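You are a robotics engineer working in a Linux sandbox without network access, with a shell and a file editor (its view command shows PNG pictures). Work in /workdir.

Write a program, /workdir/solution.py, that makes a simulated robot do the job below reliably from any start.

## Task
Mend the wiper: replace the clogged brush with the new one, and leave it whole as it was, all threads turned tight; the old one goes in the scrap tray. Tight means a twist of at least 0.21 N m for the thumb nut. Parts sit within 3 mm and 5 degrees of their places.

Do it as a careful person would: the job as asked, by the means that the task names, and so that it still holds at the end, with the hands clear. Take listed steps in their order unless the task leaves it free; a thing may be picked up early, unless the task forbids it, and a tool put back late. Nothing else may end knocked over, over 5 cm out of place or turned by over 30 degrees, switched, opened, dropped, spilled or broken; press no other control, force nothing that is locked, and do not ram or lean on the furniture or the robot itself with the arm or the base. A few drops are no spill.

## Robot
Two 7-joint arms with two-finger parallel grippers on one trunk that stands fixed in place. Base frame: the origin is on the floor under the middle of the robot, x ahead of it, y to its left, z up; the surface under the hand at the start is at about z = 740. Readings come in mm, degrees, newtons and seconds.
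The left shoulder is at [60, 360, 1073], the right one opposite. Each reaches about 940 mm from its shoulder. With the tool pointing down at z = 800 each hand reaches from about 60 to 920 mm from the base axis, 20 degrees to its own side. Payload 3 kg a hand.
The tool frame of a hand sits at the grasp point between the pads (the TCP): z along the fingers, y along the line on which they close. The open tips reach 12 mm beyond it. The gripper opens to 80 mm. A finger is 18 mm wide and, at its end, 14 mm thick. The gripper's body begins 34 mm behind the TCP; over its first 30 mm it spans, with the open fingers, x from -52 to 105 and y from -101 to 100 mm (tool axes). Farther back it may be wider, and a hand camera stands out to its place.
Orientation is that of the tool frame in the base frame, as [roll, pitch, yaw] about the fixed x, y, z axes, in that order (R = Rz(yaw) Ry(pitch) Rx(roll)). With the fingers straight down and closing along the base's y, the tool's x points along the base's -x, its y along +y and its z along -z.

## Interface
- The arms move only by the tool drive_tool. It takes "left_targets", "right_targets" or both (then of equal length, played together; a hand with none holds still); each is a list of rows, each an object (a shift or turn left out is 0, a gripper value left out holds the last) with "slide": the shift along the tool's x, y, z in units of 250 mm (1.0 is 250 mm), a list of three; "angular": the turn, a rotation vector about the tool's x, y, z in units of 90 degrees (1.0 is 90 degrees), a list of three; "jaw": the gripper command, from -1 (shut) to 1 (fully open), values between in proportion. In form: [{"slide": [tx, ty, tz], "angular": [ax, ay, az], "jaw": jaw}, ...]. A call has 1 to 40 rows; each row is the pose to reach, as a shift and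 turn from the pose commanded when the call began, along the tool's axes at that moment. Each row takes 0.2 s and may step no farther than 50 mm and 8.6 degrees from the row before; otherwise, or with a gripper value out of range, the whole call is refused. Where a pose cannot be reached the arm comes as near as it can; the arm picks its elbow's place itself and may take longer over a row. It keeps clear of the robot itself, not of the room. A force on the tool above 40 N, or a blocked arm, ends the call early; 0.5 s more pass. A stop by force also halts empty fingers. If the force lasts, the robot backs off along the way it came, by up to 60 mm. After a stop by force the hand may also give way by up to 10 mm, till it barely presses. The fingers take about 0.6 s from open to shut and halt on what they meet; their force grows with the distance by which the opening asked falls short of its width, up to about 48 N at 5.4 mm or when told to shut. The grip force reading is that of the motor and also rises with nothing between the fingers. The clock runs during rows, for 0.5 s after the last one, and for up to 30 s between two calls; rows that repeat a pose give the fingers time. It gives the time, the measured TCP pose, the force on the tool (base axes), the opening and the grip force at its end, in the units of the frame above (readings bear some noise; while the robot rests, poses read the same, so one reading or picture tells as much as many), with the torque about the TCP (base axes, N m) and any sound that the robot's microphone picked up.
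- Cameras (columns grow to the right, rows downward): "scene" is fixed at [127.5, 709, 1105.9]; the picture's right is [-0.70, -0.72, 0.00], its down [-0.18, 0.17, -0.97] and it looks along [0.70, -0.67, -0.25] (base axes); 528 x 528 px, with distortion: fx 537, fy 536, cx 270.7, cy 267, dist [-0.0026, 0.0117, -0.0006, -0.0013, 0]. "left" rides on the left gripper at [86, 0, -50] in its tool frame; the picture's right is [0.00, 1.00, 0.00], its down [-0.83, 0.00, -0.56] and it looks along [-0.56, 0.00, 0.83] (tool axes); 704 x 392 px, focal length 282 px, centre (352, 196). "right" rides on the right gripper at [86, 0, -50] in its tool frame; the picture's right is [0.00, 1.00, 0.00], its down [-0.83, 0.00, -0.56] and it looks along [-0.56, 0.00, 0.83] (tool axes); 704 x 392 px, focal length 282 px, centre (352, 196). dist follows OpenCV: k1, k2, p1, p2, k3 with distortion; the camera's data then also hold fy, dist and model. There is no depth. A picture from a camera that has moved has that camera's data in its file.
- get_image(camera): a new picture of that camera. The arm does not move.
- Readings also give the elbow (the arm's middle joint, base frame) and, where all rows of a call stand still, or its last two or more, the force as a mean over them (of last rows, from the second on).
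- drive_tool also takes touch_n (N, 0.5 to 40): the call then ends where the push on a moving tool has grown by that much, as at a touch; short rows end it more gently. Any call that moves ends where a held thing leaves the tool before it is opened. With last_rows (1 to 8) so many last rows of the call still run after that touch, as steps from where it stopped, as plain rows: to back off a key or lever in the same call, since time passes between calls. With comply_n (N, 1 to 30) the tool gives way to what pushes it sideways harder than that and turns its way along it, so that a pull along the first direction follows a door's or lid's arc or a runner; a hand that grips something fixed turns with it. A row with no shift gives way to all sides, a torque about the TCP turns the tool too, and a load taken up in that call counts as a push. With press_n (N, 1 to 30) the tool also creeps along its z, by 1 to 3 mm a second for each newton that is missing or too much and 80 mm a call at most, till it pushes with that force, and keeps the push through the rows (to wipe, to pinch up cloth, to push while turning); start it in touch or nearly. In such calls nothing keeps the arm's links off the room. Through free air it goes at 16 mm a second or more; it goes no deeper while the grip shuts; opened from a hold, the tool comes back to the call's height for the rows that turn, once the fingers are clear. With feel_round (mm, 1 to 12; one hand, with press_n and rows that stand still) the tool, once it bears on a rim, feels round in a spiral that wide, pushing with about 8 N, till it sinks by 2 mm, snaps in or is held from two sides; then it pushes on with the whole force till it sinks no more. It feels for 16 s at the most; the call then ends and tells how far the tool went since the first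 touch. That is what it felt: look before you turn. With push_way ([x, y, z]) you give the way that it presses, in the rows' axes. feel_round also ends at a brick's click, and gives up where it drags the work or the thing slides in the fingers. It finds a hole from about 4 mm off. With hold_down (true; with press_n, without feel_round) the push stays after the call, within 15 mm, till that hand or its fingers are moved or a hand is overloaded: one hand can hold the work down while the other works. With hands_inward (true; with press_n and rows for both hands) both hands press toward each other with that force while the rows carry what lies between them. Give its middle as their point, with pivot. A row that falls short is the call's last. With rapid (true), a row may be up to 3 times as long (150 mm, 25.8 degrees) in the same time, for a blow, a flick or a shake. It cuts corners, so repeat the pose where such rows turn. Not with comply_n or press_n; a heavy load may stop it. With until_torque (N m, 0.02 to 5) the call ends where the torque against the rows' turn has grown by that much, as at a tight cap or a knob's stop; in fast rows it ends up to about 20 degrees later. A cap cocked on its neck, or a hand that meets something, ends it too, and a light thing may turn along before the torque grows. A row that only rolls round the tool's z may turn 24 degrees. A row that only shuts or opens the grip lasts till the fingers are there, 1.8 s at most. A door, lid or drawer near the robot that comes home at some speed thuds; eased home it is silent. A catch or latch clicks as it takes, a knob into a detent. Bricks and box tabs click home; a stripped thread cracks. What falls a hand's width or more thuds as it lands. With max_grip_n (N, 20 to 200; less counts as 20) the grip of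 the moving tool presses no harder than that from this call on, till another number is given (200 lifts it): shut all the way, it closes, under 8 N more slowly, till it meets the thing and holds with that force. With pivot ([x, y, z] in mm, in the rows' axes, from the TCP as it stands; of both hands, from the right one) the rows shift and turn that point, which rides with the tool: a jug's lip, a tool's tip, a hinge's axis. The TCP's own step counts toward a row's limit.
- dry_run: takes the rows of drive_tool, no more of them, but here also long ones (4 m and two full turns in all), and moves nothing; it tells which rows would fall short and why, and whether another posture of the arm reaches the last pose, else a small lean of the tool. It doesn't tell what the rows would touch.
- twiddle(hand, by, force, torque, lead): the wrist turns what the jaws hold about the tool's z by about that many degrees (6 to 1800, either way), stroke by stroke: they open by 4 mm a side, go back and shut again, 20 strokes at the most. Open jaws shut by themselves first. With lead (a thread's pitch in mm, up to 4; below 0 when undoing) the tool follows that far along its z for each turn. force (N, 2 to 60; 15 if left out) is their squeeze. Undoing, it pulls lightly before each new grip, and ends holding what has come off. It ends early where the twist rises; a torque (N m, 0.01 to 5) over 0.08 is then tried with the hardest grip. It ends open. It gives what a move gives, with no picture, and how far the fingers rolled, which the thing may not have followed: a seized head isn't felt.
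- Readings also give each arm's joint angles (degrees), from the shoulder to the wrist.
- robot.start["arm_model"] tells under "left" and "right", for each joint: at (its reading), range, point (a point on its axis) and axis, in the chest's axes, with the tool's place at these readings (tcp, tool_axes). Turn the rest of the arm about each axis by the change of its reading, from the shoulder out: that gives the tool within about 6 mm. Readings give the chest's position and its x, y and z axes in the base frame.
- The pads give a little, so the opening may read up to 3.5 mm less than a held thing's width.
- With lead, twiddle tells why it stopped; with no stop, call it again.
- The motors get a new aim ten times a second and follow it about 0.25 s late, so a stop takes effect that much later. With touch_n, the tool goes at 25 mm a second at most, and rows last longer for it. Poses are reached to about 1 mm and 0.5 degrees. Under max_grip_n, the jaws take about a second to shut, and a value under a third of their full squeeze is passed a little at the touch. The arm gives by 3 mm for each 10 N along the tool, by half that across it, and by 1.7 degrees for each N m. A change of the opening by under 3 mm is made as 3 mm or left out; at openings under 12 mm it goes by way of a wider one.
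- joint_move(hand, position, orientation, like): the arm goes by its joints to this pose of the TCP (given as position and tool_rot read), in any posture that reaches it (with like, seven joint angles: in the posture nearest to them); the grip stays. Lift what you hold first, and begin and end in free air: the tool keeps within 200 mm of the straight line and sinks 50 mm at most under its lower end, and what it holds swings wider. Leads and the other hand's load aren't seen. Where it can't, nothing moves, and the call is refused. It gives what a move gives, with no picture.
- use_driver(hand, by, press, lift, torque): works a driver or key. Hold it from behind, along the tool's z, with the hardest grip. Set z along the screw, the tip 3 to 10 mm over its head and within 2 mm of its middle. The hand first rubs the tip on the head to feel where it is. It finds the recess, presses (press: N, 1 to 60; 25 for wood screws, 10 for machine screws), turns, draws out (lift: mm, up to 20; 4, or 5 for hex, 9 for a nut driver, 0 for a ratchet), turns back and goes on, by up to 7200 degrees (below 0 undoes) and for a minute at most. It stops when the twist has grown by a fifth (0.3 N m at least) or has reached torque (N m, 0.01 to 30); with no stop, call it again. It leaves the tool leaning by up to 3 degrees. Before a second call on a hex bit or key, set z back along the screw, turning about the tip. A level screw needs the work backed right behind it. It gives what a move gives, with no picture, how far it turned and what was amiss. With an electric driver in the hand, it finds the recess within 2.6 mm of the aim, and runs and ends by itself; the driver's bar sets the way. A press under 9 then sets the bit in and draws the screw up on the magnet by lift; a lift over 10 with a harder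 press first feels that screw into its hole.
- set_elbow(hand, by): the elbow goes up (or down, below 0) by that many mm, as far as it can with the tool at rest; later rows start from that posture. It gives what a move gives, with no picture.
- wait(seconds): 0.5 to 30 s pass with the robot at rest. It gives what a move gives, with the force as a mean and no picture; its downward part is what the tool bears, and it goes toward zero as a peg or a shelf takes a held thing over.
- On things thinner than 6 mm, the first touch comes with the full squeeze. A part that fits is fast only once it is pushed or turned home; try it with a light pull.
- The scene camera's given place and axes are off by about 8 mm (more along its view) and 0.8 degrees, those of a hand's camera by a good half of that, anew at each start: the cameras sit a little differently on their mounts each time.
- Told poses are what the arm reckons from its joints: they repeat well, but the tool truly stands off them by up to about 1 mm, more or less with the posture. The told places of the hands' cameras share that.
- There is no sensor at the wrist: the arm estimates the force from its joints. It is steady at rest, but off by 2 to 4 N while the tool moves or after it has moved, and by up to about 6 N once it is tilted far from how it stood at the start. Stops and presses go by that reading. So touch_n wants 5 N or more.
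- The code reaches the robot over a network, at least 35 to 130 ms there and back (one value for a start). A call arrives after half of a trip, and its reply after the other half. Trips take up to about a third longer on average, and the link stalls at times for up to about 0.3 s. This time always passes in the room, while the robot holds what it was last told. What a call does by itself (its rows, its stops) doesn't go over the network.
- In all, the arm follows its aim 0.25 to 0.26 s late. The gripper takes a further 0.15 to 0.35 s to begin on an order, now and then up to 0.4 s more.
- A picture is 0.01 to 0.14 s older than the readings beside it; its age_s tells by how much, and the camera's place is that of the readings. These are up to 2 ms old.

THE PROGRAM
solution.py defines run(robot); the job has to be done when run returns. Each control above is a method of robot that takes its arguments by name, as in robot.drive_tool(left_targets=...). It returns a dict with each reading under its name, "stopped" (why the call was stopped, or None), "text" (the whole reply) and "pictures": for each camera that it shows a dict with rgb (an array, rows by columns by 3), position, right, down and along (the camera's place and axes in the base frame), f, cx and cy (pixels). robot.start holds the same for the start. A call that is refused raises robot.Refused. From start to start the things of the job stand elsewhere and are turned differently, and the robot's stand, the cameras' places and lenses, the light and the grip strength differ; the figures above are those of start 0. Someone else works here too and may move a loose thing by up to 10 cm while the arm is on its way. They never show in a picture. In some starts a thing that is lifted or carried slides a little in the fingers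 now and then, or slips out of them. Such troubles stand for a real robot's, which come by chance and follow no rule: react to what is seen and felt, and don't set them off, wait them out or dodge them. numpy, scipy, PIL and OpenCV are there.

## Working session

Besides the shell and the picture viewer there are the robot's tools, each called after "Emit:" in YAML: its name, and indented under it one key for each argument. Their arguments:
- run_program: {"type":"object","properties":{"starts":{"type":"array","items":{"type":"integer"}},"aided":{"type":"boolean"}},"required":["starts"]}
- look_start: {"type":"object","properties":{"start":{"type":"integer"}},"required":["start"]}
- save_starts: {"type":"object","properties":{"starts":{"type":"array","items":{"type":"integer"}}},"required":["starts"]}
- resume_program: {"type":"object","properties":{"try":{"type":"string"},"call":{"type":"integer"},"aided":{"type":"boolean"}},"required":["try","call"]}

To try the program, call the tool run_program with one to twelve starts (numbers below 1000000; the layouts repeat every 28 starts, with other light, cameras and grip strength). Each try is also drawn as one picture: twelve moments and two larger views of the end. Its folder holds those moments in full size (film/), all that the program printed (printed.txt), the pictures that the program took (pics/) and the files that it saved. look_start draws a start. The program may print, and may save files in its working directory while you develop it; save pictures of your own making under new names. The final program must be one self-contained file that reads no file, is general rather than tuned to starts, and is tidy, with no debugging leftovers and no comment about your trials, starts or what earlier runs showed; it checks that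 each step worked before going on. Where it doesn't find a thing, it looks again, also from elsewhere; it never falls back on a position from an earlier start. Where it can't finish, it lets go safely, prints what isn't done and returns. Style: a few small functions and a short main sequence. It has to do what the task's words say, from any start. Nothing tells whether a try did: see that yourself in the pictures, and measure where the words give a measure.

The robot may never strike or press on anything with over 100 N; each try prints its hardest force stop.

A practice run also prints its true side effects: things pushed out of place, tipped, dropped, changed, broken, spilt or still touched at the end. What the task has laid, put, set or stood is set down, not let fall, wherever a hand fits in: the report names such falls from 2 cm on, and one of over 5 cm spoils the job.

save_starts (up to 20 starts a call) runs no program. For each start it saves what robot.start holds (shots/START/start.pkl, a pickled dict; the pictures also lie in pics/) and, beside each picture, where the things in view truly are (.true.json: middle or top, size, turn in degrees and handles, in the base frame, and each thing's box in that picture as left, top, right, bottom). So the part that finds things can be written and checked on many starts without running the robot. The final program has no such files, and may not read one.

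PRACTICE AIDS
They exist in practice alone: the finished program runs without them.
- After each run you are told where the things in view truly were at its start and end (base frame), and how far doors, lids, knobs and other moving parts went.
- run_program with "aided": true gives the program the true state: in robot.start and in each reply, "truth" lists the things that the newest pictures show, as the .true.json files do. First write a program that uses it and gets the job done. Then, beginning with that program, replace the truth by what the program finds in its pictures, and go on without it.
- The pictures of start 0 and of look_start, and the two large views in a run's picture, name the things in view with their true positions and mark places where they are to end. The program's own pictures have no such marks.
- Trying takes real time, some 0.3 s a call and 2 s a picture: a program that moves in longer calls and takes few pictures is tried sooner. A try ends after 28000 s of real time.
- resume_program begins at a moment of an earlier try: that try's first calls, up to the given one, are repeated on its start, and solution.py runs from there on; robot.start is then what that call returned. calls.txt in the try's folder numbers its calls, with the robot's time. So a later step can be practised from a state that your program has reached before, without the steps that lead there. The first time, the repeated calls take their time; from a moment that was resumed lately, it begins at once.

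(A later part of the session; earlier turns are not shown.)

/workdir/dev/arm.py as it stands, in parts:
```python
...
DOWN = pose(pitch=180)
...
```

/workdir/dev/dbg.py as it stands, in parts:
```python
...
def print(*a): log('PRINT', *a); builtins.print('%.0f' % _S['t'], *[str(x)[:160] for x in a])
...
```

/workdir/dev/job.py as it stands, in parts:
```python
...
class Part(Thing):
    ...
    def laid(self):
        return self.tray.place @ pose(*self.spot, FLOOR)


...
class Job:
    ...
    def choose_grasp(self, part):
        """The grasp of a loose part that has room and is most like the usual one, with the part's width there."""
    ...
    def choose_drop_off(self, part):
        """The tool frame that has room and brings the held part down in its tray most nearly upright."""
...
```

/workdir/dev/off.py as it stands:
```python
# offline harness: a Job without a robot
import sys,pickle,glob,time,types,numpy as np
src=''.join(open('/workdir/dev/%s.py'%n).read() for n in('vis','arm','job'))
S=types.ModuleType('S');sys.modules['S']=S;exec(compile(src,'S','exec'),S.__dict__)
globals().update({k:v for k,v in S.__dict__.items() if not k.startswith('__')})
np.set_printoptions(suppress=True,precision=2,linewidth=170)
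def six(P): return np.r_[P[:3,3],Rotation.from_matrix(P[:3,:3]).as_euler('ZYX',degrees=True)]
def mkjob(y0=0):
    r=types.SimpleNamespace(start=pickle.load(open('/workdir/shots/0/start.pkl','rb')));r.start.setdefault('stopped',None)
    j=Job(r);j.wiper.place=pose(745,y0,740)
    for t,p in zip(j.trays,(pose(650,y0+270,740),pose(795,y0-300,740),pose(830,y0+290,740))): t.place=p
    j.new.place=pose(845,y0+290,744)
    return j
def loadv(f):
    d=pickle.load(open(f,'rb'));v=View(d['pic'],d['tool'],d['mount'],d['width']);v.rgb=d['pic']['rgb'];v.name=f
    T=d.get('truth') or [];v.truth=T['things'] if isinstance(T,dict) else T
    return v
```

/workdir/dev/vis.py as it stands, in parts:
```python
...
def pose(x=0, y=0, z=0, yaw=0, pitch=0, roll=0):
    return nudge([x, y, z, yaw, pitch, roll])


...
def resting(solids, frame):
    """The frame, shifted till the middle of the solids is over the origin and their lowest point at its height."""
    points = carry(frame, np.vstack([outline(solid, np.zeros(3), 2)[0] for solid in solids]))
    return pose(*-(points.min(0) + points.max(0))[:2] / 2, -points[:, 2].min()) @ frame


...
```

```bash
cd /workdir/dev && export OMP_NUM_THREADS=1 OPENBLAS_NUM_THREADS=1 && cat > t29.py <<'E'
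from off import *
j=mkjob(0);h=j.hand
for part in (*j.nuts,j.guard,*j.sleeves): part.place=part.laid();part.height=None
for part,gone in ((j.sleeves[0],[]),(j.guard,j.sleeves),(j.nuts[0],[j.guard]),(j.nuts[1],j.nuts[:1])):
  for g in gone: g.height=g.seat
  for tilt in part.tilts[1:]:
    for yaw in (0,90,180):
      part.place=part.laid()@pose(yaw=yaw)@resting(part.solids,pose(pitch=tilt))
      t=time.time();h.load=None
      try: g,w=j.choose_grasp(part)
      except Mishap as m: print(part.name,tilt,yaw,m);continue
      h.load,h.grip,h.span=part,inv(g),w;T=j.choose_drop_off(part)
      print(part.name,tilt,yaw,'pick',six(part.place@g@DOWN)[2:],w,'lay',six(T@DOWN)[2:],'tilt %.0f'%np.degrees(np.arccos(min(1,(T@h.grip)[2,2]))),'%.1f'%(time.time()-t))
  part.place=part.laid()
E
python t29.py
```

```text
spacer sleeve 90 0 pick [760.91   0.    35.     0.  ] 23.2 lay [765.4   0.  -22.    0. ] tilt 33 1.1
spacer sleeve 90 90 pick [767.8  90.   15.    0. ] 23.2 lay [772.95   0.   -27.     0.  ] tilt 48 14.0
spacer sleeve 90 180 pick [761.2 180.   30.    0. ] 23.2 lay [768.06   0.   -24.     0.  ] tilt 36 3.0
finger guard 160 0 there is no room for the fingers at the finger guard
finger guard 160 90 there is no room for the fingers at the finger guard
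finger guard 160 180 there is no room for the fingers at the finger guard
finger guard -90 0 there is no room for the fingers at the finger guard
finger guard -90 90 there is no room for the fingers at the finger guard
finger guard -90 180 there is no room for the fingers at the finger guard
thumb nut 45 0 pick [763.91   0.    40.     0.  ] 27 lay [762.51   0.    -5.     0.  ] tilt 0 1.9
thumb nut 45 90 pick [760.91  90.    40.     0.  ] 27 lay [760.38  -0.    -5.    -0.  ] tilt 0 0.8
thumb nut 45 180 pick [761.91 180.    40.     0.  ] 27 lay [761.09  -0.    -5.    -0.  ] tilt 0 1.2
thumb nut 90 0 pick [762.2   0.   40.    0. ] 27 lay [763.56   0.   -29.     0.  ] tilt 21 1.1
thumb nut 90 90 pick [762.2  90.   40.    0. ] 27 lay [763.56   0.   -29.     0.  ] tilt 21 1.2
thumb nut 90 180 pick [765.46 180.    50.     0.  ] 27 lay [767.03   0.   -31.     0.  ] tilt 9 1.7
thumb nut 180 0 pick [762.   0.  40.   0.] 27 lay [770.16   0.   -32.     0.  ] tilt 108 36.8
thumb nut 180 90 pick [762.  90.  40.  -0.] 27 lay [770.16   0.   -32.     0.  ] tilt 108 35.5
thumb nut 180 180 pick [ 762. -165.   40.   -0.] 27 lay [770.16  -0.   -32.     0.  ] tilt 108 37.1
thumb nut 45 0 pick [760.91   0.    40.     0.  ] 27 lay [760.38   0.    -5.     0.  ] tilt 0 0.8
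thumb nut 45 90 pick [766.89 104.34  18.67  11.14] 27 lay [763.38  -0.   -25.     0.  ] tilt 0 13.5
thumb nut 45 180 pick [760.56 180.    45.     0.  ] 27 lay [760.41  -0.    -0.    -0.  ] tilt 0 0.3
thumb nut 90 0 pick [762.2   0.   40.    0. ] 27 lay [763.56   0.   -29.     0.  ] tilt 21 1.2
thumb nut 90 90 pick [768.51  90.    35.     0.  ] 27 lay [766.08   0.   -31.     0.  ] tilt 24 5.1
thumb nut 90 180 pick [761.46 180.    50.     0.  ] 27 lay [760.36   0.   -28.     0.  ] tilt 12 0.4
thumb nut 180 0 pick [ 761.26 -150.     50.      0.  ] 27 lay [766.17  -0.   -31.    -0.  ] tilt 99 18.5
thumb nut 180 90 pick [761.26 180.    50.     0.  ] 27 lay [766.17  -0.   -31.     0.  ] tilt 99 16.0
thumb nut 180 180 pick [761.26 180.    50.     0.  ] 27 lay [766.17   0.   -31.     0.  ] tilt 99 12.4
```

```bash
cd /workdir; ls; ls dev | head -80; wc -l dev/vis.py dev/arm.py dev/job.py solution.py; cat dev/mk.sh
```

```text
__pycache__
dev
pics
runs
shots
solution.py
start0
aided.py
arm.py
arm_016.py
dbg.py
drop.py
ds.py
he.pkl
job.py
job_015.py
job_016.py
lg.sh
lib.py
mk.sh
mont.py
off.py
pk.py
q1.py
q2.py
q3.py
q4.py
q5.py
q6.py
slides.py
t1.py
t10.py
t11.py
t12.py
t13.py
t2.py
t20.py
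t21.py
t22.py
t23.py
t24.py
t25.py
t26.py
t27.py
t28.py
t29.py
t3.py
t4.py
t5.py
t6.py
t7.py
t8.py
t9.py
vis.py
vis_016.py
x1.py
x2.py
  357 dev/vis.py
  126 dev/arm.py
  431 dev/job.py
  914 solution.py
 1828 total
#!/bin/bash
cd /workdir/dev
case "$1" in
final) cat vis.py arm.py job.py > ../solution.py;;
drop) cat vis.py arm.py job.py dbg.py drop.py > ../solution.py;;
*) cat vis.py arm.py job.py dbg.py > ../solution.py;;
esac
python -m py_compile ../solution.py && wc -l ../solution.py
```

```bash
cd /workdir; cat dev/vis.py
```

```text
"""Replaces the wiper's clogged brush, guided by the two hand cameras.

Every thing is a small model of boxes and rods whose edges are laid on the pictures.
Lengths are in mm and angles in degrees; places are 4 x 4 frames.
"""
import copy
import itertools
from collections import namedtuple
from dataclasses import dataclass

import cv2
import numpy as np
from numpy.linalg import inv, norm
from scipy.ndimage import gaussian_filter1d
from scipy.spatial import cKDTree
from scipy.spatial.transform import Rotation


# ---------------------------------------------------------------- frames and solids

def nudge(six):
    """The frames for rows of x, y, z, yaw, pitch and roll."""
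    six = np.asarray(six, float)
    frames = np.tile(np.eye(4), six.shape[:-1] + (1, 1))
    frames[..., :3, :3] = Rotation.from_euler("ZYX", six[..., 3:], degrees=True).as_matrix()
    frames[..., :3, 3] = six[..., :3]
    return frames


def pose(x=0, y=0, z=0, yaw=0, pitch=0, roll=0):
    return nudge([x, y, z, yaw, pitch, roll])


def up(height):
    return pose(z=height)


def apart(one, other):
    return norm(one[..., :3, 3] - other[..., :3, 3], axis=-1)


def carry(frames, points):
    return points @ frames[..., :3, :3].swapaxes(-1, -2) + frames[..., None, :3, 3]


def heading(frame):
    return np.degrees(np.arctan2(-frame[0, 1], frame[1, 1]))


def grid(ranges, steps):
    axes = [np.arange(-round(r / s), round(r / s) + 1) * s for r, s in zip(ranges, steps)]
    return np.stack(np.meshgrid(*axes), -1).reshape(-1, len(axes))


Solid = namedtuple("Solid", "round middle half drawn")


def box(x, y, z, drawn=True):
    """A box between pairs of bounds; a single number makes it flat along that axis."""
    bounds = np.array([np.broadcast_to(pair, 2) for pair in (x, y, z)], float)
    return Solid(False, bounds.mean(1), np.ptp(bounds, axis=1) / 2, drawn)


def rod(radius, z, y=0):
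    return box((-radius, radius), (y - radius, y + radius), z)._replace(round=True)


def moved(solids, by):
    return [solid._replace(middle=solid.middle + by) for solid in solids]


def outline(solid, eye, gap):
    """Points on a solid's edges, their directions, and how many of their two faces look toward eye."""
    half, eye, rows, lines = solid.half, eye - solid.middle, [], []
    signs = [(1, -1) if extent else (1,) for extent in half]
    if solid.round:
        angle = np.linspace(0, 2 * np.pi, int(3 * np.pi * half[0] / gap), endpoint=False)
        out = np.c_[np.cos(angle), np.sin(angle), 0 * angle]
        for level in signs[2]:
            faces = 1 * (out @ eye > half[0]) + (level * eye[2] > half[2])
            rows.append(np.c_[(out + [0, 0, level]) * half, np.cross([0, 0, 1], out), faces])
        aside = np.arccos(half[0] / max(norm(eye[:2]), half[0]))
        for angle in np.arctan2(eye[1], eye[0]) + np.array([aside, -aside]):
            lines.append((half * [np.cos(angle), np.sin(angle), 0], 2, 1))
    else:
        for axis in range(3):
            for corner in itertools.product(*signs[:axis], (0,), *signs[axis + 1:]):
                lines.append((half * corner, axis, np.sum(eye * corner > half)))
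    for middle, axis, faces in lines:
        count = int(2 * half[axis] / gap)
        way = np.tile(np.eye(3)[axis], (count, 1))
        along = (np.arange(count) + 0.5 - count / 2) * gap
        rows.append(np.c_[middle + way * along[:, None], way, [faces] * count])
    rows = np.vstack(rows)
    return rows[:, :3] + solid.middle, rows[:, 3:6], rows[:, 6] if half.all() else np.ones(len(rows))


def hides(solid, eye, points):
    """Which of the points the solid covers, seen from eye."""
    half = np.maximum(solid.half - 0.1, 0)
    start, ray = points - solid.middle, eye - points + 1e-9
    ends = np.sort([(-half - start) / ray, (half - start) / ray], axis=0)
    enter, leave = ends[0].max(1), ends[1].min(1)
    if solid.round:
        flat = (ray[:, :2] ** 2).sum(1)
        nearest = -(start[:, :2] * ray[:, :2]).sum(1) / flat
        chord = np.sqrt(np.maximum(nearest ** 2 - ((start[:, :2] ** 2).sum(1) - half[0] ** 2) / flat, 0))
        enter, leave = np.maximum(enter, nearest - chord), np.minimum(leave, nearest + chord)
    return np.maximum(enter, 0) < np.minimum(leave, 1)


def hidden(covers, eye, points):
    """Which of the points the covers (pairs of solids and their place) hide from eye."""
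    result = np.zeros(len(points), bool)
    for solids, place in covers:
        own = carry(inv(place), np.vstack([eye, points]))
        for solid in solids:
            result |= hides(solid, own[0], own[1:])
    return result


def outlines(solids, eye, gap):
    """The outlines of a thing's solids, less what the thing itself hides from eye."""
    points, ways, faces = map(np.concatenate, zip(*[outline(s, eye, gap) for s in solids if s.drawn]))
    keep = (faces > 0) & ~hidden([(solids, np.eye(4))], eye, points)
    return points[keep], ways[keep], faces[keep]


def resting(solids, frame):
    """The frame, shifted till the middle of the solids is over the origin and their lowest point at its height."""
    points = carry(frame, np.vstack([outline(solid, np.zeros(3), 2)[0] for solid in solids]))
    return pose(*-(points.min(0) + points.max(0))[:2] / 2, -points[:, 2].min()) @ frame


# ---------------------------------------------------------------- shapes
# The wiper's frame is under its middle, with x to its back. A part's frame is on its underside,
# on the axis of its bore or midway between its two holes.

def tray(x, y, rim):
    rims = [line for side in (1, -1) for line in (box(side * x, (-y, y), rim), box((-x, x), side * y, rim))]
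    return [box((-x, x), (-y, y), FLOOR, drawn=False), *rims]


STUD, TIP, FLOOR = 36, 124, 4
BODY = [box((-58.9, 58.9), (-84.4, 84.4), 13.6), box((-21.2, 21.2), (-59.4, 59.4), 49.5),
        box(-22.5, (-35, 35), (23.1, 41.1)), box((-21, 21), (-59, 59), (0, 49), drawn=False),
        box((-11.9, 11.9), (-59.8, 59.8), (50, 58)), box((12, 55.3), (-13, 13), 54.5),
        box((-11.9, 11.9), (-59.8, 59.8), (58, 70)), rod(3.8, (50, 122), STUD), rod(3.8, (50, 122), -STUD)]
BRUSH = [box((-11.9, 11.9), (-59.8, 59.8), (0, 12)), rod(4.5, 12, STUD), rod(4.5, 12, -STUD),
         box((-45, -12), (-27, 27), (0, 12.5), drawn=False)]
SLEEVE = [rod(12, (0.7, 19.7)), rod(4.3, 19.7), rod(5.2, 20.2)]
GUARD = [box((-34, 27.9), (-60, 60), (0, 4.5)), box((-34, -29.5), (-19.8, 19.8), (4.5, 25.5)),
         rod(4.5, 4.5, STUD), rod(4.5, 4.5, -STUD)]
NUT = [rod(13.6, (6.1, 15.9)), rod(7.4, (0.3, 6.1)), rod(5.3, 15.9), rod(4.2, 14.9)]
PARTS_TRAY, SCRAP_TRAY, SPARES_TRAY = tray(73.5, 133.5, 12), tray(63.5, 98.5, 30), tray(63.5, 98.5, 14)
PADS = [box(x, side * np.array(y), z) for side in (1, -1)
        for x, y, z in ((9, (41, 49), 9.95), (-9, (41, 49), -5.05), (9, 49.45, (-5, 9)))]

# Bounds on red, green over red and blue over red, against the picture's median colour.
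YELLOW, BROWN = ((0.4, 0.72, 0), (3, 1.05, 0.8)), ((0.15, 0.7, 0.2), (0.8, 1, 0.8))
BLACK, GREY = ((0, 0.85, 0.85), (0.65, 1.3, 1.5)), ((0.25, 0.8, 0.75), (2.5, 1.25, 1.45))
RED, BLUE = ((0.5, 0, 0), (2, 0.65, 0.65)), ((0, 1.1, 1.5), (0.9, 4, 7))


def fingers(width):
    """Boxes round the two fingers, in the tool's frame."""
    return [box((-10, 10), side * (width / 2 + np.array(y)), z) for side in (1, -1)
            for y, z in (((1, 17), (-13, 13)), ((4, 32), (-30, -2)), ((12, 70), (-60, -15)))]


def gripper(width):
    """Points all over the fingers and the gripper's body, in the tool's frame."""
    body = [box((-52, 105), (-101, 101), -34), box(-52, (-101, 101), (-220, -34)), box(105, (-101, 101), (-90, -34))]
    return np.vstack([solid.middle + grid(solid.half, (solid.half + 1e-6) / np.ceil(solid.half / 5 + 1e-6))
                      for solid in fingers(width) + body])


# ---------------------------------------------------------------- seeing

STANDING = [5, 5, 1, 3, 0.01, 0.01]


class View:
    """A hand camera's picture. Pixels and directions in it are complex numbers."""

    def __init__(self, picture, tool, mount, width):
        self.image = np.asarray(picture["rgb"], np.float32)
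        self.focal, self.centre = picture["f"], complex(picture["cx"], picture["cy"])
        self.tool, self.camera, self.width, self.covers = tool, tool @ mount, width, []
        soft = cv2.GaussianBlur(self.image, (0, 0), 1.0)
        self.tint = (soft + 1) / np.median(soft + 1, axis=(0, 1))
        self.tint[..., 1:] /= self.tint[..., :1]
        shade = np.log(soft + 30)
        slope = cv2.Sobel(shade, -1, 1, 0) + 1j * cv2.Sobel(shade, -1, 0, 1)
        twice = (slope ** 2).sum(2)
        field = cv2.GaussianBlur(np.dstack([twice.real, twice.imag, (abs(slope) ** 2).sum(2)]), (0, 0), 1.0)
        self.grain = (field[..., 0] + 1j * field[..., 1]) / (field[..., 2] + 0.08)

    def behind(self, *covers):
        """The same view, less what the fingers and these covers hide."""
        view = copy.copy(self)
        view.covers = [(fingers(self.width), self.tool), *covers]
        return view

    def pixels(self, places, points):
        seen = carry(inv(self.camera) @ places, points)
        return (seen[..., 0] + 1j * seen[..., 1]) / np.maximum(seen[..., 2], 1) * self.focal + self.centre

    def project(self, places, points, ways):
        """The pixels of edge points, and the edges' normals there in pixels per mm."""
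        at = self.pixels(places, points)
        return at, 1j * (self.pixels(places, points + ways) - at) + 1e-9

    def read(self, layer, at):
        """A layer's values at these pixels, and which of them lie in the picture."""
        row, column = np.rint(at.imag).astype(int), np.rint(at.real).astype(int)
        rows, columns = np.clip(row, 3, layer.shape[0] - 4), np.clip(column, 3, layer.shape[1] - 4)
        return layer[rows, columns], (rows == row) & (columns == column)

    def shows(self, points):
        inside = self.read(self.grain, self.pixels(np.eye(4), points))[1]
        return inside & ~hidden(self.covers, self.camera[:3, 3], points)

    def edges(self, solids, place):
        """The points and directions of those edges of a thing that show, each well apart from the next."""
        eye = (inv(place) @ self.camera)[:3, 3]
        gap = np.clip(norm(eye - solids[0].middle) / 70, 1.5, 4)
        points, ways, faces = outlines(solids, eye, gap)
        at, normals = self.project(place, points, ways)
        keep = self.shows(carry(place, points)) & (abs(normals) * gap > 1)
        points, ways, faces, at, normals = (a[keep] for a in (points, ways, faces, at, normals / abs(normals)))
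        a, b = cKDTree(np.c_[at.real, at.imag]).query_pairs(4.5, output_type="ndarray").T
        twins = (abs((normals[a] / normals[b]).real) > 0.9) & (abs(((at[a] - at[b]) / normals[a]).real) > 0.6)
        doubtful = np.r_[a[twins & (faces[a] >= faces[b])], b[twins & (faces[b] >= faces[a])]]
        return np.delete(points, doubtful, 0), np.delete(ways, doubtful, 0)

    def match(self, places, points, ways):
        """For each place, how well these edges lie on edges of the picture (0 to 1)."""
        every, scores = 1 + len(points) // 200, []
        for some in np.array_split(places, 1 + len(places) // 2000):
            at, normals = self.project(some, points[::every], ways[::every])
            grain, inside = self.read(self.grain, at)
            scores.append(((grain * normals.conj() / normals).real * inside).sum(1) / (at.shape[1] + 5))
        return np.concatenate(scores)

    def snap(self, at, normals, reach):
        """The sharpest step or line of colour near each pixel, along its normal, and how clear it is."""
        if not len(at):
            return at, np.zeros(0)
        steps, profile = np.arange(-reach - 3, reach + 3.1, 0.5), 0
        for aside in (-1.5j, -0.5j, 0.5j, 1.5j):
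            taps = (at[:, None] + (steps + aside) * normals[:, None]).astype(np.complex64)
            profile += cv2.remap(self.image, np.dstack([taps.real, taps.imag]), None, cv2.INTER_CUBIC,
                                 borderMode=cv2.BORDER_REPLICATE) / 4
        light = profile ** 2 / (2 * profile.mean((1, 2), keepdims=True) + 10)
        slope, curve = (gaussian_filter1d(light, 1.6, axis=1, order=k, truncate=6)[:, 5:-5] for k in (1, 2))
        energy = 2 * np.sqrt((slope ** 2 + 2.8 * curve ** 2).sum(2))
        before, here, after, steps = energy[:, :-2], energy[:, 1:-1], energy[:, 2:], steps[6:-6]
        peaks = np.sqrt(here) * ((here > before) & (here >= after)) * np.exp(-0.7 * (steps / reach) ** 2)
        best = np.arange(len(at)), peaks.argmax(1)
        bend = np.maximum(2 * here[best] - before[best] - after[best], 1e-3)
        offset = steps[best[1]] + np.clip(0.25 * (after[best] - before[best]) / bend, -0.5, 0.5)
        return at + offset * normals, (peaks[best] > 0) * here[best] ** 2 / (here[best] ** 2 + 36)


def agreement(views, solids, places):
    """For each of some places close together, how well a thing there fits the views (0 to 1)."""
    edges = [view.edges(solids, places[len(places) // 2]) for view in views]
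    scores = [view.match(places, *some) for view, some in zip(views, edges)]
    return np.average(scores, 0, [len(points) + 1e-6 for points, _ in edges])


def fit(views, solids, placed, start, slack, reaches=(4, 3, 2, 2)):
    """The parameters x that lay a thing's edges best on the views; placed(x) gives the thing's place."""
    x, pull = np.array(start, float), 1 / np.square(slack)

    def misses(x):
        place = placed(x)
        return np.concatenate([clear * ((view.pixels(place, points) - found) / normals).real
                               for view, (points, normals, found, clear) in zip(views, seen)])

    for reach in reaches:
        place, seen = placed(x), []
        for view in views:
            points, ways = view.edges(solids, place)
            at, normals = view.project(place, points, ways)
            seen.append((points, normals / abs(normals), *view.snap(at, normals / abs(normals), reach)))
        base, change = misses(x), np.zeros(len(x))
        slopes = np.array([misses(x + step) - base for step in np.eye(len(x)) / 100]) * 100
        for _ in range(8):
            trusted = slopes / (1 + ((base + change @ slopes) * 3.5 / reach) ** 2)
            change = np.linalg.solve(trusted @ slopes.T + np.diag(pull), pull * (start - x) - trusted @ base)
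        x += change
    return x


def settle(views, solids, place, about, ranges, slack):
    """Seeks a thing near place by shifts and turns in the frame about; gives its place and how well it fits."""
    def placed(x):
        return about @ nudge(x) @ inv(about) @ place

    step = apart(place @ pose(*solids[0].middle), views[0].camera) / 130
    trials = grid(ranges, [step] * 3 + [1.5 * step] * 3)
    place = placed(fit(views, solids, placed, trials[agreement(views, solids, placed(trials)).argmax()], slack))
    return place, agreement(views, solids, place[None])[0]


def guesses(view, thing, around, radius, lie=np.eye(4)):
    """Rough places, with scores, of a thing that rests within radius of a point, tilted as in the frame lie."""
    step, mark = norm(around - view.camera[:3, 3]) / 100, (lie @ pose(*thing.mark))[:3, 3]
    spots = around + mark + grid([radius, radius, 0], [step] * 3)
    tint = view.read(view.tint, view.pixels(np.eye(4), spots))[0]
    spots = spots[(thing.colour[0] < tint).all(1) & (tint < thing.colour[1]).all(1)]
    spots = spots[view.shows(spots)]
    if not len(spots):
        return []
    turns = nudge(grid([0, 0, 0, thing.turn if abs(lie[2, 2]) > 0.99 else 180, 0, 0], [3] * 6)) @ pose(*-mark) @ lie
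    trials = (nudge(np.c_[spots, 0 * spots])[:, None] @ turns).reshape(-1, 4, 4)
    points, ways, _ = outlines(thing.solids, 2000 * lie[2, :3], 1.5 + thing.solids[0].half[1] / 10)
    lying = abs(ways @ lie[2, :3]) < 0.8
    scores, found = view.match(trials, points[lying], ways[lying]), []
    while len(found) < 5 and scores.max() > 0.2:
        found.append((trials[scores.argmax()], scores.max()))
        scores[apart(trials, found[-1][0]) < 3 * step] = 0
    return found


def search(view, thing, around, radius):
    """The likeliest places, with their scores, of a thing that stands level within radius of a point."""
    found = [(*settle([view], thing.solids, start, start, [3, 3, 0, 3, 0, 0], STANDING), rough)
             for start, rough in guesses(view, thing, around, radius)]
    return [(place, min(score, rough + 0.1)) for place, score, rough in found]


def locate(views, solids, start, eye):
    """A thing's place, free in all six ways, and its score in several views; start is how it looked from eye."""
    about = pose(*carry(start, solids[0].middle)[0])
    about[:3, :3] = Rotation.align_vectors(about[:3, 3] - eye, [0, 0, 1])[0].as_matrix()
    place, _ = settle(views, solids, start, about, [0, 0, 25, 0, 15, 15], [5] * 6)
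    return settle(views, solids, place, place, [2, 2, 2, 3, 6, 6], [5] * 6)


def pad_mount(view):
    """The camera's mount that puts the wide open pads where the picture shows them."""
    tool, _ = settle([view], PADS, view.tool, view.camera, [14, 14, 20, 0, 0, 0], [5, 5, 8, 0.01, 0.01, 0.01])
    return inv(tool) @ view.camera


def refine_mount(views, mount, solids, place):
    """The camera's mount under which views of one thing from several sides agree, and the worst of their scores."""
    def placed(x):
        for view in views:
            view.camera = view.tool @ nudge(x[4:]) @ mount
        return place @ pose(*x[:4])

    x = fit(views, solids, placed, np.zeros(10), [5, 5, 3, 3, 1, 1, 0.01, 0.7, 0.7, 0.7], (6, 5, 4, 3, 2, 2, 2))
    return nudge(x[4:]) @ mount, min(agreement([view], solids, placed(x)[None])[0] for view in views)
```

```bash
cd /workdir; cat dev/arm.py; cat dev/dbg.py; cat dev/drop.py
```

```text
# ---------------------------------------------------------------- moving

TABLE, TRAVEL = 740, 915
DOWN = pose(pitch=180)


class Mishap(Exception):
    """A step did not work."""


def row(step, jaw=None):
    turn = Rotation.from_matrix(step[:3, :3]).as_rotvec(degrees=True)
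    result = {"slide": (step[:3, 3] / 250).tolist(), "angular": (turn / 90).tolist()}
    return result if jaw is None else {**result, "jaw": min(jaw / 40 - 1, 1)}


def told_camera(picture):
    frame = pose(*picture["position"])
    frame[:3, :3] = Rotation.from_matrix(np.transpose([picture[n] for n in ("right", "down", "along")])).as_matrix()
    return frame


def vantage(point, distance, yaw):
    """The tool frame from which the camera looks down on a point."""
    return pose(*point, yaw) @ pose(86 - 0.5 * distance, 0, 0.87 * distance - 50) @ DOWN


class Hand:
    """One arm with its gripper and camera; load is the part that it holds, and grip that part's place in the tool."""

    def __init__(self, robot, side):
        self.robot, self.side, self.sign = robot, side, 1 if side == "left" else -1
        self.load = self.grip = self.span = None
        self.read(robot.start)
        self.mount = inv(self.tool) @ told_camera(robot.start["pictures"][side])
        self.told_mounts = [self.mount]

    def read(self, reply):
        roll, pitch, yaw = reply[self.side + "_tool_rot"]
        self.tool = pose(*reply[self.side + "_position"], yaw, pitch, roll)
        self.width, stopped = reply[self.side + "_grip_width"], reply["stopped"] or ""
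        if self.load:
            self.load.place = self.tool @ self.grip
            if self.width < self.span / 2 or "left the tool" in stopped:
                name, self.load = self.load.name, None
                raise Mishap(f"the {name} slipped out of the fingers")
        return stopped

    def call(self, control, **arguments):
        try:
            return self.read(getattr(self.robot, control)(**arguments))
        except self.robot.Refused as refusal:
            raise Mishap(f"the {self.side} arm refused a move ({refusal})")

    def drive(self, rows, **options):
        """Plays rows and tells whether a touch that was asked for ended them; any other stop is a mishap."""
        stopped = self.call("drive_tool", **{self.side + "_targets": rows}, **options)
        if stopped and not options:
            raise Mishap(f"the {self.side} arm was stopped ({stopped})")
        return bool(stopped)

    def wind(self, frame):
        """The frame's heading, within the range that the wrist turns through."""
        return (heading(frame) + 180 + 60 * self.sign) % 360 - 180 - 60 * self.sign

    def go(self, target, jaw=None, step=45, **options):
        """Moves in a straight line; tells whether a touch ended the move."""
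        start, first, last = self.tool, self.wind(self.tool), self.wind(target)
        leans = [(pose(yaw=-yaw) @ frame)[:3, :3] for yaw, frame in ((first, start), (last, target))]
        lean = Rotation.from_matrix(leans[1] @ leans[0].T).as_rotvec()
        count = int(max(apart(start, target) / step, (abs(last - first) + np.degrees(norm(lean))) / 8)) + 1
        path = []
        for share in np.linspace(0, 1, count + 1):
            path.append(pose(*(start + share * (target - start))[:3, 3], first + share * (last - first)))
            path[-1][:3, :3] = path[-1][:3, :3] @ Rotation.from_rotvec(share * lean).as_matrix() @ leans[0]
        return any(self.drive([row(inv(path[begin]) @ frame, jaw) for frame in path[begin + 1:begin + 21]], **options)
                   for begin in range(0, count, 20))

    def ease(self, target, force=10):
        """Moves slowly; tells whether something was in the way."""
        return self.go(target, step=10, touch_n=force)

    def fly(self, target, jaw=None):
        """Moves to target by way of a height that clears all that stands on the bench."""
        if self.tool[2, 3] < TRAVEL - 10:
            self.go(up(TRAVEL - self.tool[2, 3]) @ self.tool)
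        if target[2, 3] < TRAVEL - 10:
            self.go(up(TRAVEL - target[2, 3]) @ target, jaw)
        self.go(target, jaw)

    def park(self):
        rest = pose(520, 440 * self.sign, 1000) @ DOWN
        if apart(self.tool, rest) > 20:
            self.fly(rest)

    def set_jaw(self, width):
        self.load = None
        self.drive([row(np.eye(4), width)] * 2)

    def stretch(self, frame):
        """How far the arm has to reach for a tool frame; beyond 719 it falls short."""
        wrist = carry(frame, np.array([[0, 0, -207]]))[0] - [60, 360 * self.sign, 1073]
        along = wrist @ frame[:3, 2]
        return np.hypot(norm(wrist - along * frame[:3, 2]) - 88, along)

    def reaches(self, frame):
        bearing = np.degrees(np.arctan2(frame[1, 3] - 360 * self.sign, frame[0, 3] - 60))
        return self.stretch(frame) < 712 and -205 < (self.wind(frame) - bearing) * self.sign < 119

    def look(self):
        """A picture taken at rest. The camera's told place also gives the steadiest reading of the tool."""
        self.call("wait", seconds=0.5)
        picture = self.robot.get_image(camera=self.side)["pictures"][self.side]
        self.told_mounts.append(inv(self.tool) @ told_camera(picture))
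        self.tool = told_camera(picture) @ inv(np.mean(self.told_mounts, axis=0))
        return View(picture, self.tool, self.mount, self.width)

    def look_from(self, frame, jaw=80):
        """A picture from a tool frame, or from as near to it as the arm reaches."""
        for _ in range(100):
            if self.stretch(frame) > 700:
                frame = pose(*([60, 360 * self.sign] - frame[:2, 3]) / 200) @ frame
        self.fly(frame, None if self.load else jaw)
        return self.look()


# ======== development logging ========
import builtins, pickle, time, sys, traceback
np.set_printoptions(suppress=True, precision=2, linewidth=200)
_LOG = open("log.txt", "w", buffering=1)
_S = dict(n=0, t=0, tag='', truth=None, cpu=0)
def log(*a): builtins.print('%4.0f' % _S['t'], *a, file=_LOG)
def print(*a): log('PRINT', *a); builtins.print('%.0f' % _S['t'], *[str(x)[:160] for x in a])
def six(P): return np.r_[P[:3, 3], Rotation.from_matrix(P[:3, :3]).as_euler('ZYX', degrees=True)]
def _stack(): return '>'.join(f.name for f in traceback.extract_stack()[:-2] if f.name in vars(Job) and f.name not in ('persist','remove','install'))
_read = Hand.read
def read(self, reply):
    _S['t'] = reply['time_s']; self.reply = reply
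    extra = [l[:110] for l in reply['text'].split('\n') if not l.startswith(('left_', 'right_', 'chest', 'time_s', 'left joints', 'right joints', 'stops so far'))] if _S['t'] else []
    if extra: log('   >>', extra, 'F', reply[self.side + '_force'], 'at', reply[self.side + '_position'], 'w', reply[self.side + '_grip_width'])
    return _read(self, reply)
Hand.read = read
_go = Hand.go
def go(self, target, *a, **k):
    r = _go(self, target, *a, **k); e = six(inv(target) @ self.tool)
    if not r and (norm(e[:3]) > 2.5 or norm(e[3:]) > 1.2 or k.get('touch_n')): log('   go', _stack(), target[:3, 3], 'off', e, 'F', self.reply[self.side + '_force'], 'str %.0f' % self.stretch(target))
    return r
Hand.go = go
_View = View.__init__
def vinit(self, picture, tool, mount, width):
    _View(self, picture, tool, mount, width); _S['n'] += 1; self.n = _S['n']
    tag = _stack().replace('>', '-')
    pickle.dump(dict(pic=picture, tool=tool, mount=mount, width=width, truth=_S['truth'], side=_S['job'].hand.side), open('p%03d_%s.pkl' % (self.n, tag), 'wb'))
View.__init__ = vinit
_settle = settle
def settle(*a):
    r = _settle(*a); _S['sc'] = r[1]; return r
def _true(name, P):
    T = _S['truth']
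    if not T: return ''
    T = T['things'] if isinstance(T, dict) else T
    n = {'wiper': 'wiper block', 'new brush': 'brush'}.get(name, name)
    c = [pose(*t['centre'], t['yaw'] + 90) @ pose(*{'wiper block': (0, 0, -62), 'brush': (15.5, 0, -6), 'clogged brush': (15.5, 0, -6), 'finger guard': (3, 0, -13), 'thumb nut': (0, 0, -8), 'spacer sleeve': (0, 0, -10), 'parts tray': (0, 0, -6), 'scrap tray': (0, 0, -15), 'spares tray': (0, 0, -7)}[n]) for t in T if t['name'] == n]
    return 'err %s' % (P - min(c, key=lambda Q: apart(P, Q)))[:3, 3].round(1) if c else ''
_adopt = Job.adopt
def adopt(self, thing, found, least):
    r = _adopt(self, thing, found, least)
    log('#%d' % _S['n'], _stack(), thing.name, 'OK' if r else 'no', np.array(sorted([f[1] for f in found])[::-1][:3]), *((six(thing.place)[:6 if 'recover' in _stack() else 4], _true(thing.name, thing.place)) if r else ()))
    return r
Job.adopt = adopt
_gauge = Job.gauge
def gauge(self, part, view, *a):
    r = _gauge(self, part, view, *a)
    log('#%d' % _S['n'], '  gauge', part.name, '%.2f' % _S['sc'], r and '%.2f' % part.height, 'tcp', (inv(self.on_stud(part, 0)) @ view.tool)[:3, 3])
    return r
Job.gauge = gauge
_grip = Job.check_grip
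def check_grip(self, view):
    try: return _grip(self, view)
    finally:
        p = self.hand.load
        log('#%d' % _S['n'], _stack(), 'grip', p.name, '%.2f' % _S['sc'], six(self.hand.grip @ p.grasp), 'rel', six(inv(self.on_stud(p, 0)) @ p.place) if 'put_on' in _stack() else '', 'F', self.hand.reply[self.hand.side + '_force'])
Job.check_grip = check_grip
_cg = Job.choose_grasp
def choose_grasp(self, part):
    t = time.process_time(); g, w = _cg(self, part); d = six(inv(part.grasp) @ g)
    if norm(d) > .1: log('   grasp', part.name, d, w, 'tool', six(part.place @ g @ DOWN), 'cpu %.0f' % (time.process_time() - t))
    return g, w
Job.choose_grasp = choose_grasp
_cd = Job.choose_drop_off
def choose_drop_off(self, part):
    t = time.process_time(); T = _cd(self, part); d = six(inv(part.laid()) @ T @ self.hand.grip)
    if norm(d[3:]) > .1 or d[2] > 2: log('   dropoff', part.name, d, 'tool', six(T @ DOWN), 'cpu %.0f' % (time.process_time() - t))
    return T
Job.choose_drop_off = choose_drop_off
_bring = Job.persist
def bring(self, step, part):
    log('=====', step.__name__, part.name, part.stud); return _bring(self, step, part)
Job.persist = bring
_cal = Job.calibrate
def calibrate(self, hand):
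    _cal(self, hand); log('mount', hand.side, six(inv(np.mean(hand.told_mounts, 0)) @ hand.mount))
Job.calibrate = calibrate
_init = Job.__init__
def init(self, robot):
    _init(self, robot); _S['job'] = self
Job.__init__ = init
class _Robot:
    def __init__(self, robot): self._r = robot
    def __getattr__(self, name): return getattr(self._r, name)
    def get_image(self, **k):
        r = self._r.get_image(**k); _S['truth'] = r.get('truth'); return r
_run = run
def run(robot):
    try: _run(_Robot(robot))
    except Exception: log(traceback.format_exc()); raise
    log('END cpu %.0f' % time.process_time())


# ======== drop practice ========
_D = dict(armed=False, t0=None, rng=None)
_drive = Hand.drive
def drive(self, rows, **options):
    if _D['armed'] and self.load:
        if _D['t0'] is None: _D['t0'] = _S['t']; _D['dt'] = _D['rng'].uniform(*((1.0, 3.6) if self.tool[2, 3] < 790 else (1.5, 3.0) if self.tool[2, 3] > 850 and self.load.name == 'thumb nut' else (2.2, 4.5)))
        per = 0.4 if options else 0.2
        k = max(0, int((_D['t0'] + _D['dt'] - _S['t']) / per))
        if k < len(rows):
            part = self.load; _D['armed'] = False
            rows = [dict(r) for r in rows[:k + 2]]
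            for r in rows[k:]: r['jaw'] = (self.width + 6) / 40 - 1
            _drive(self, rows, **options)
            log('DROP', part.name, 'dt %.1f' % _D['dt'], self.tool[:3, 3])
            return _drive(self, [row(np.eye(4), 0)] * 2)
    return _drive(self, rows, **options)
Hand.drive = drive
_persist = Job.persist
def persist(self, step, part):
    if _D['rng'] is None: _D['rng'] = np.random.default_rng(int(abs(self.new.place[0, 3]) * 1000))
    if getattr(part, 'lost', False): return
    _D.update(armed=WANT(step.__name__, part.name), t0=None)
    try: _persist(self, step, part)
    except Mishap as m:
        print('FAILED', step.__name__, part.name, m); part.lost = True
        if step.__name__ == 'install' and part.name != 'thumb nut' or part.height: raise
Job.persist = persist
WANT = lambda step, name: True
```

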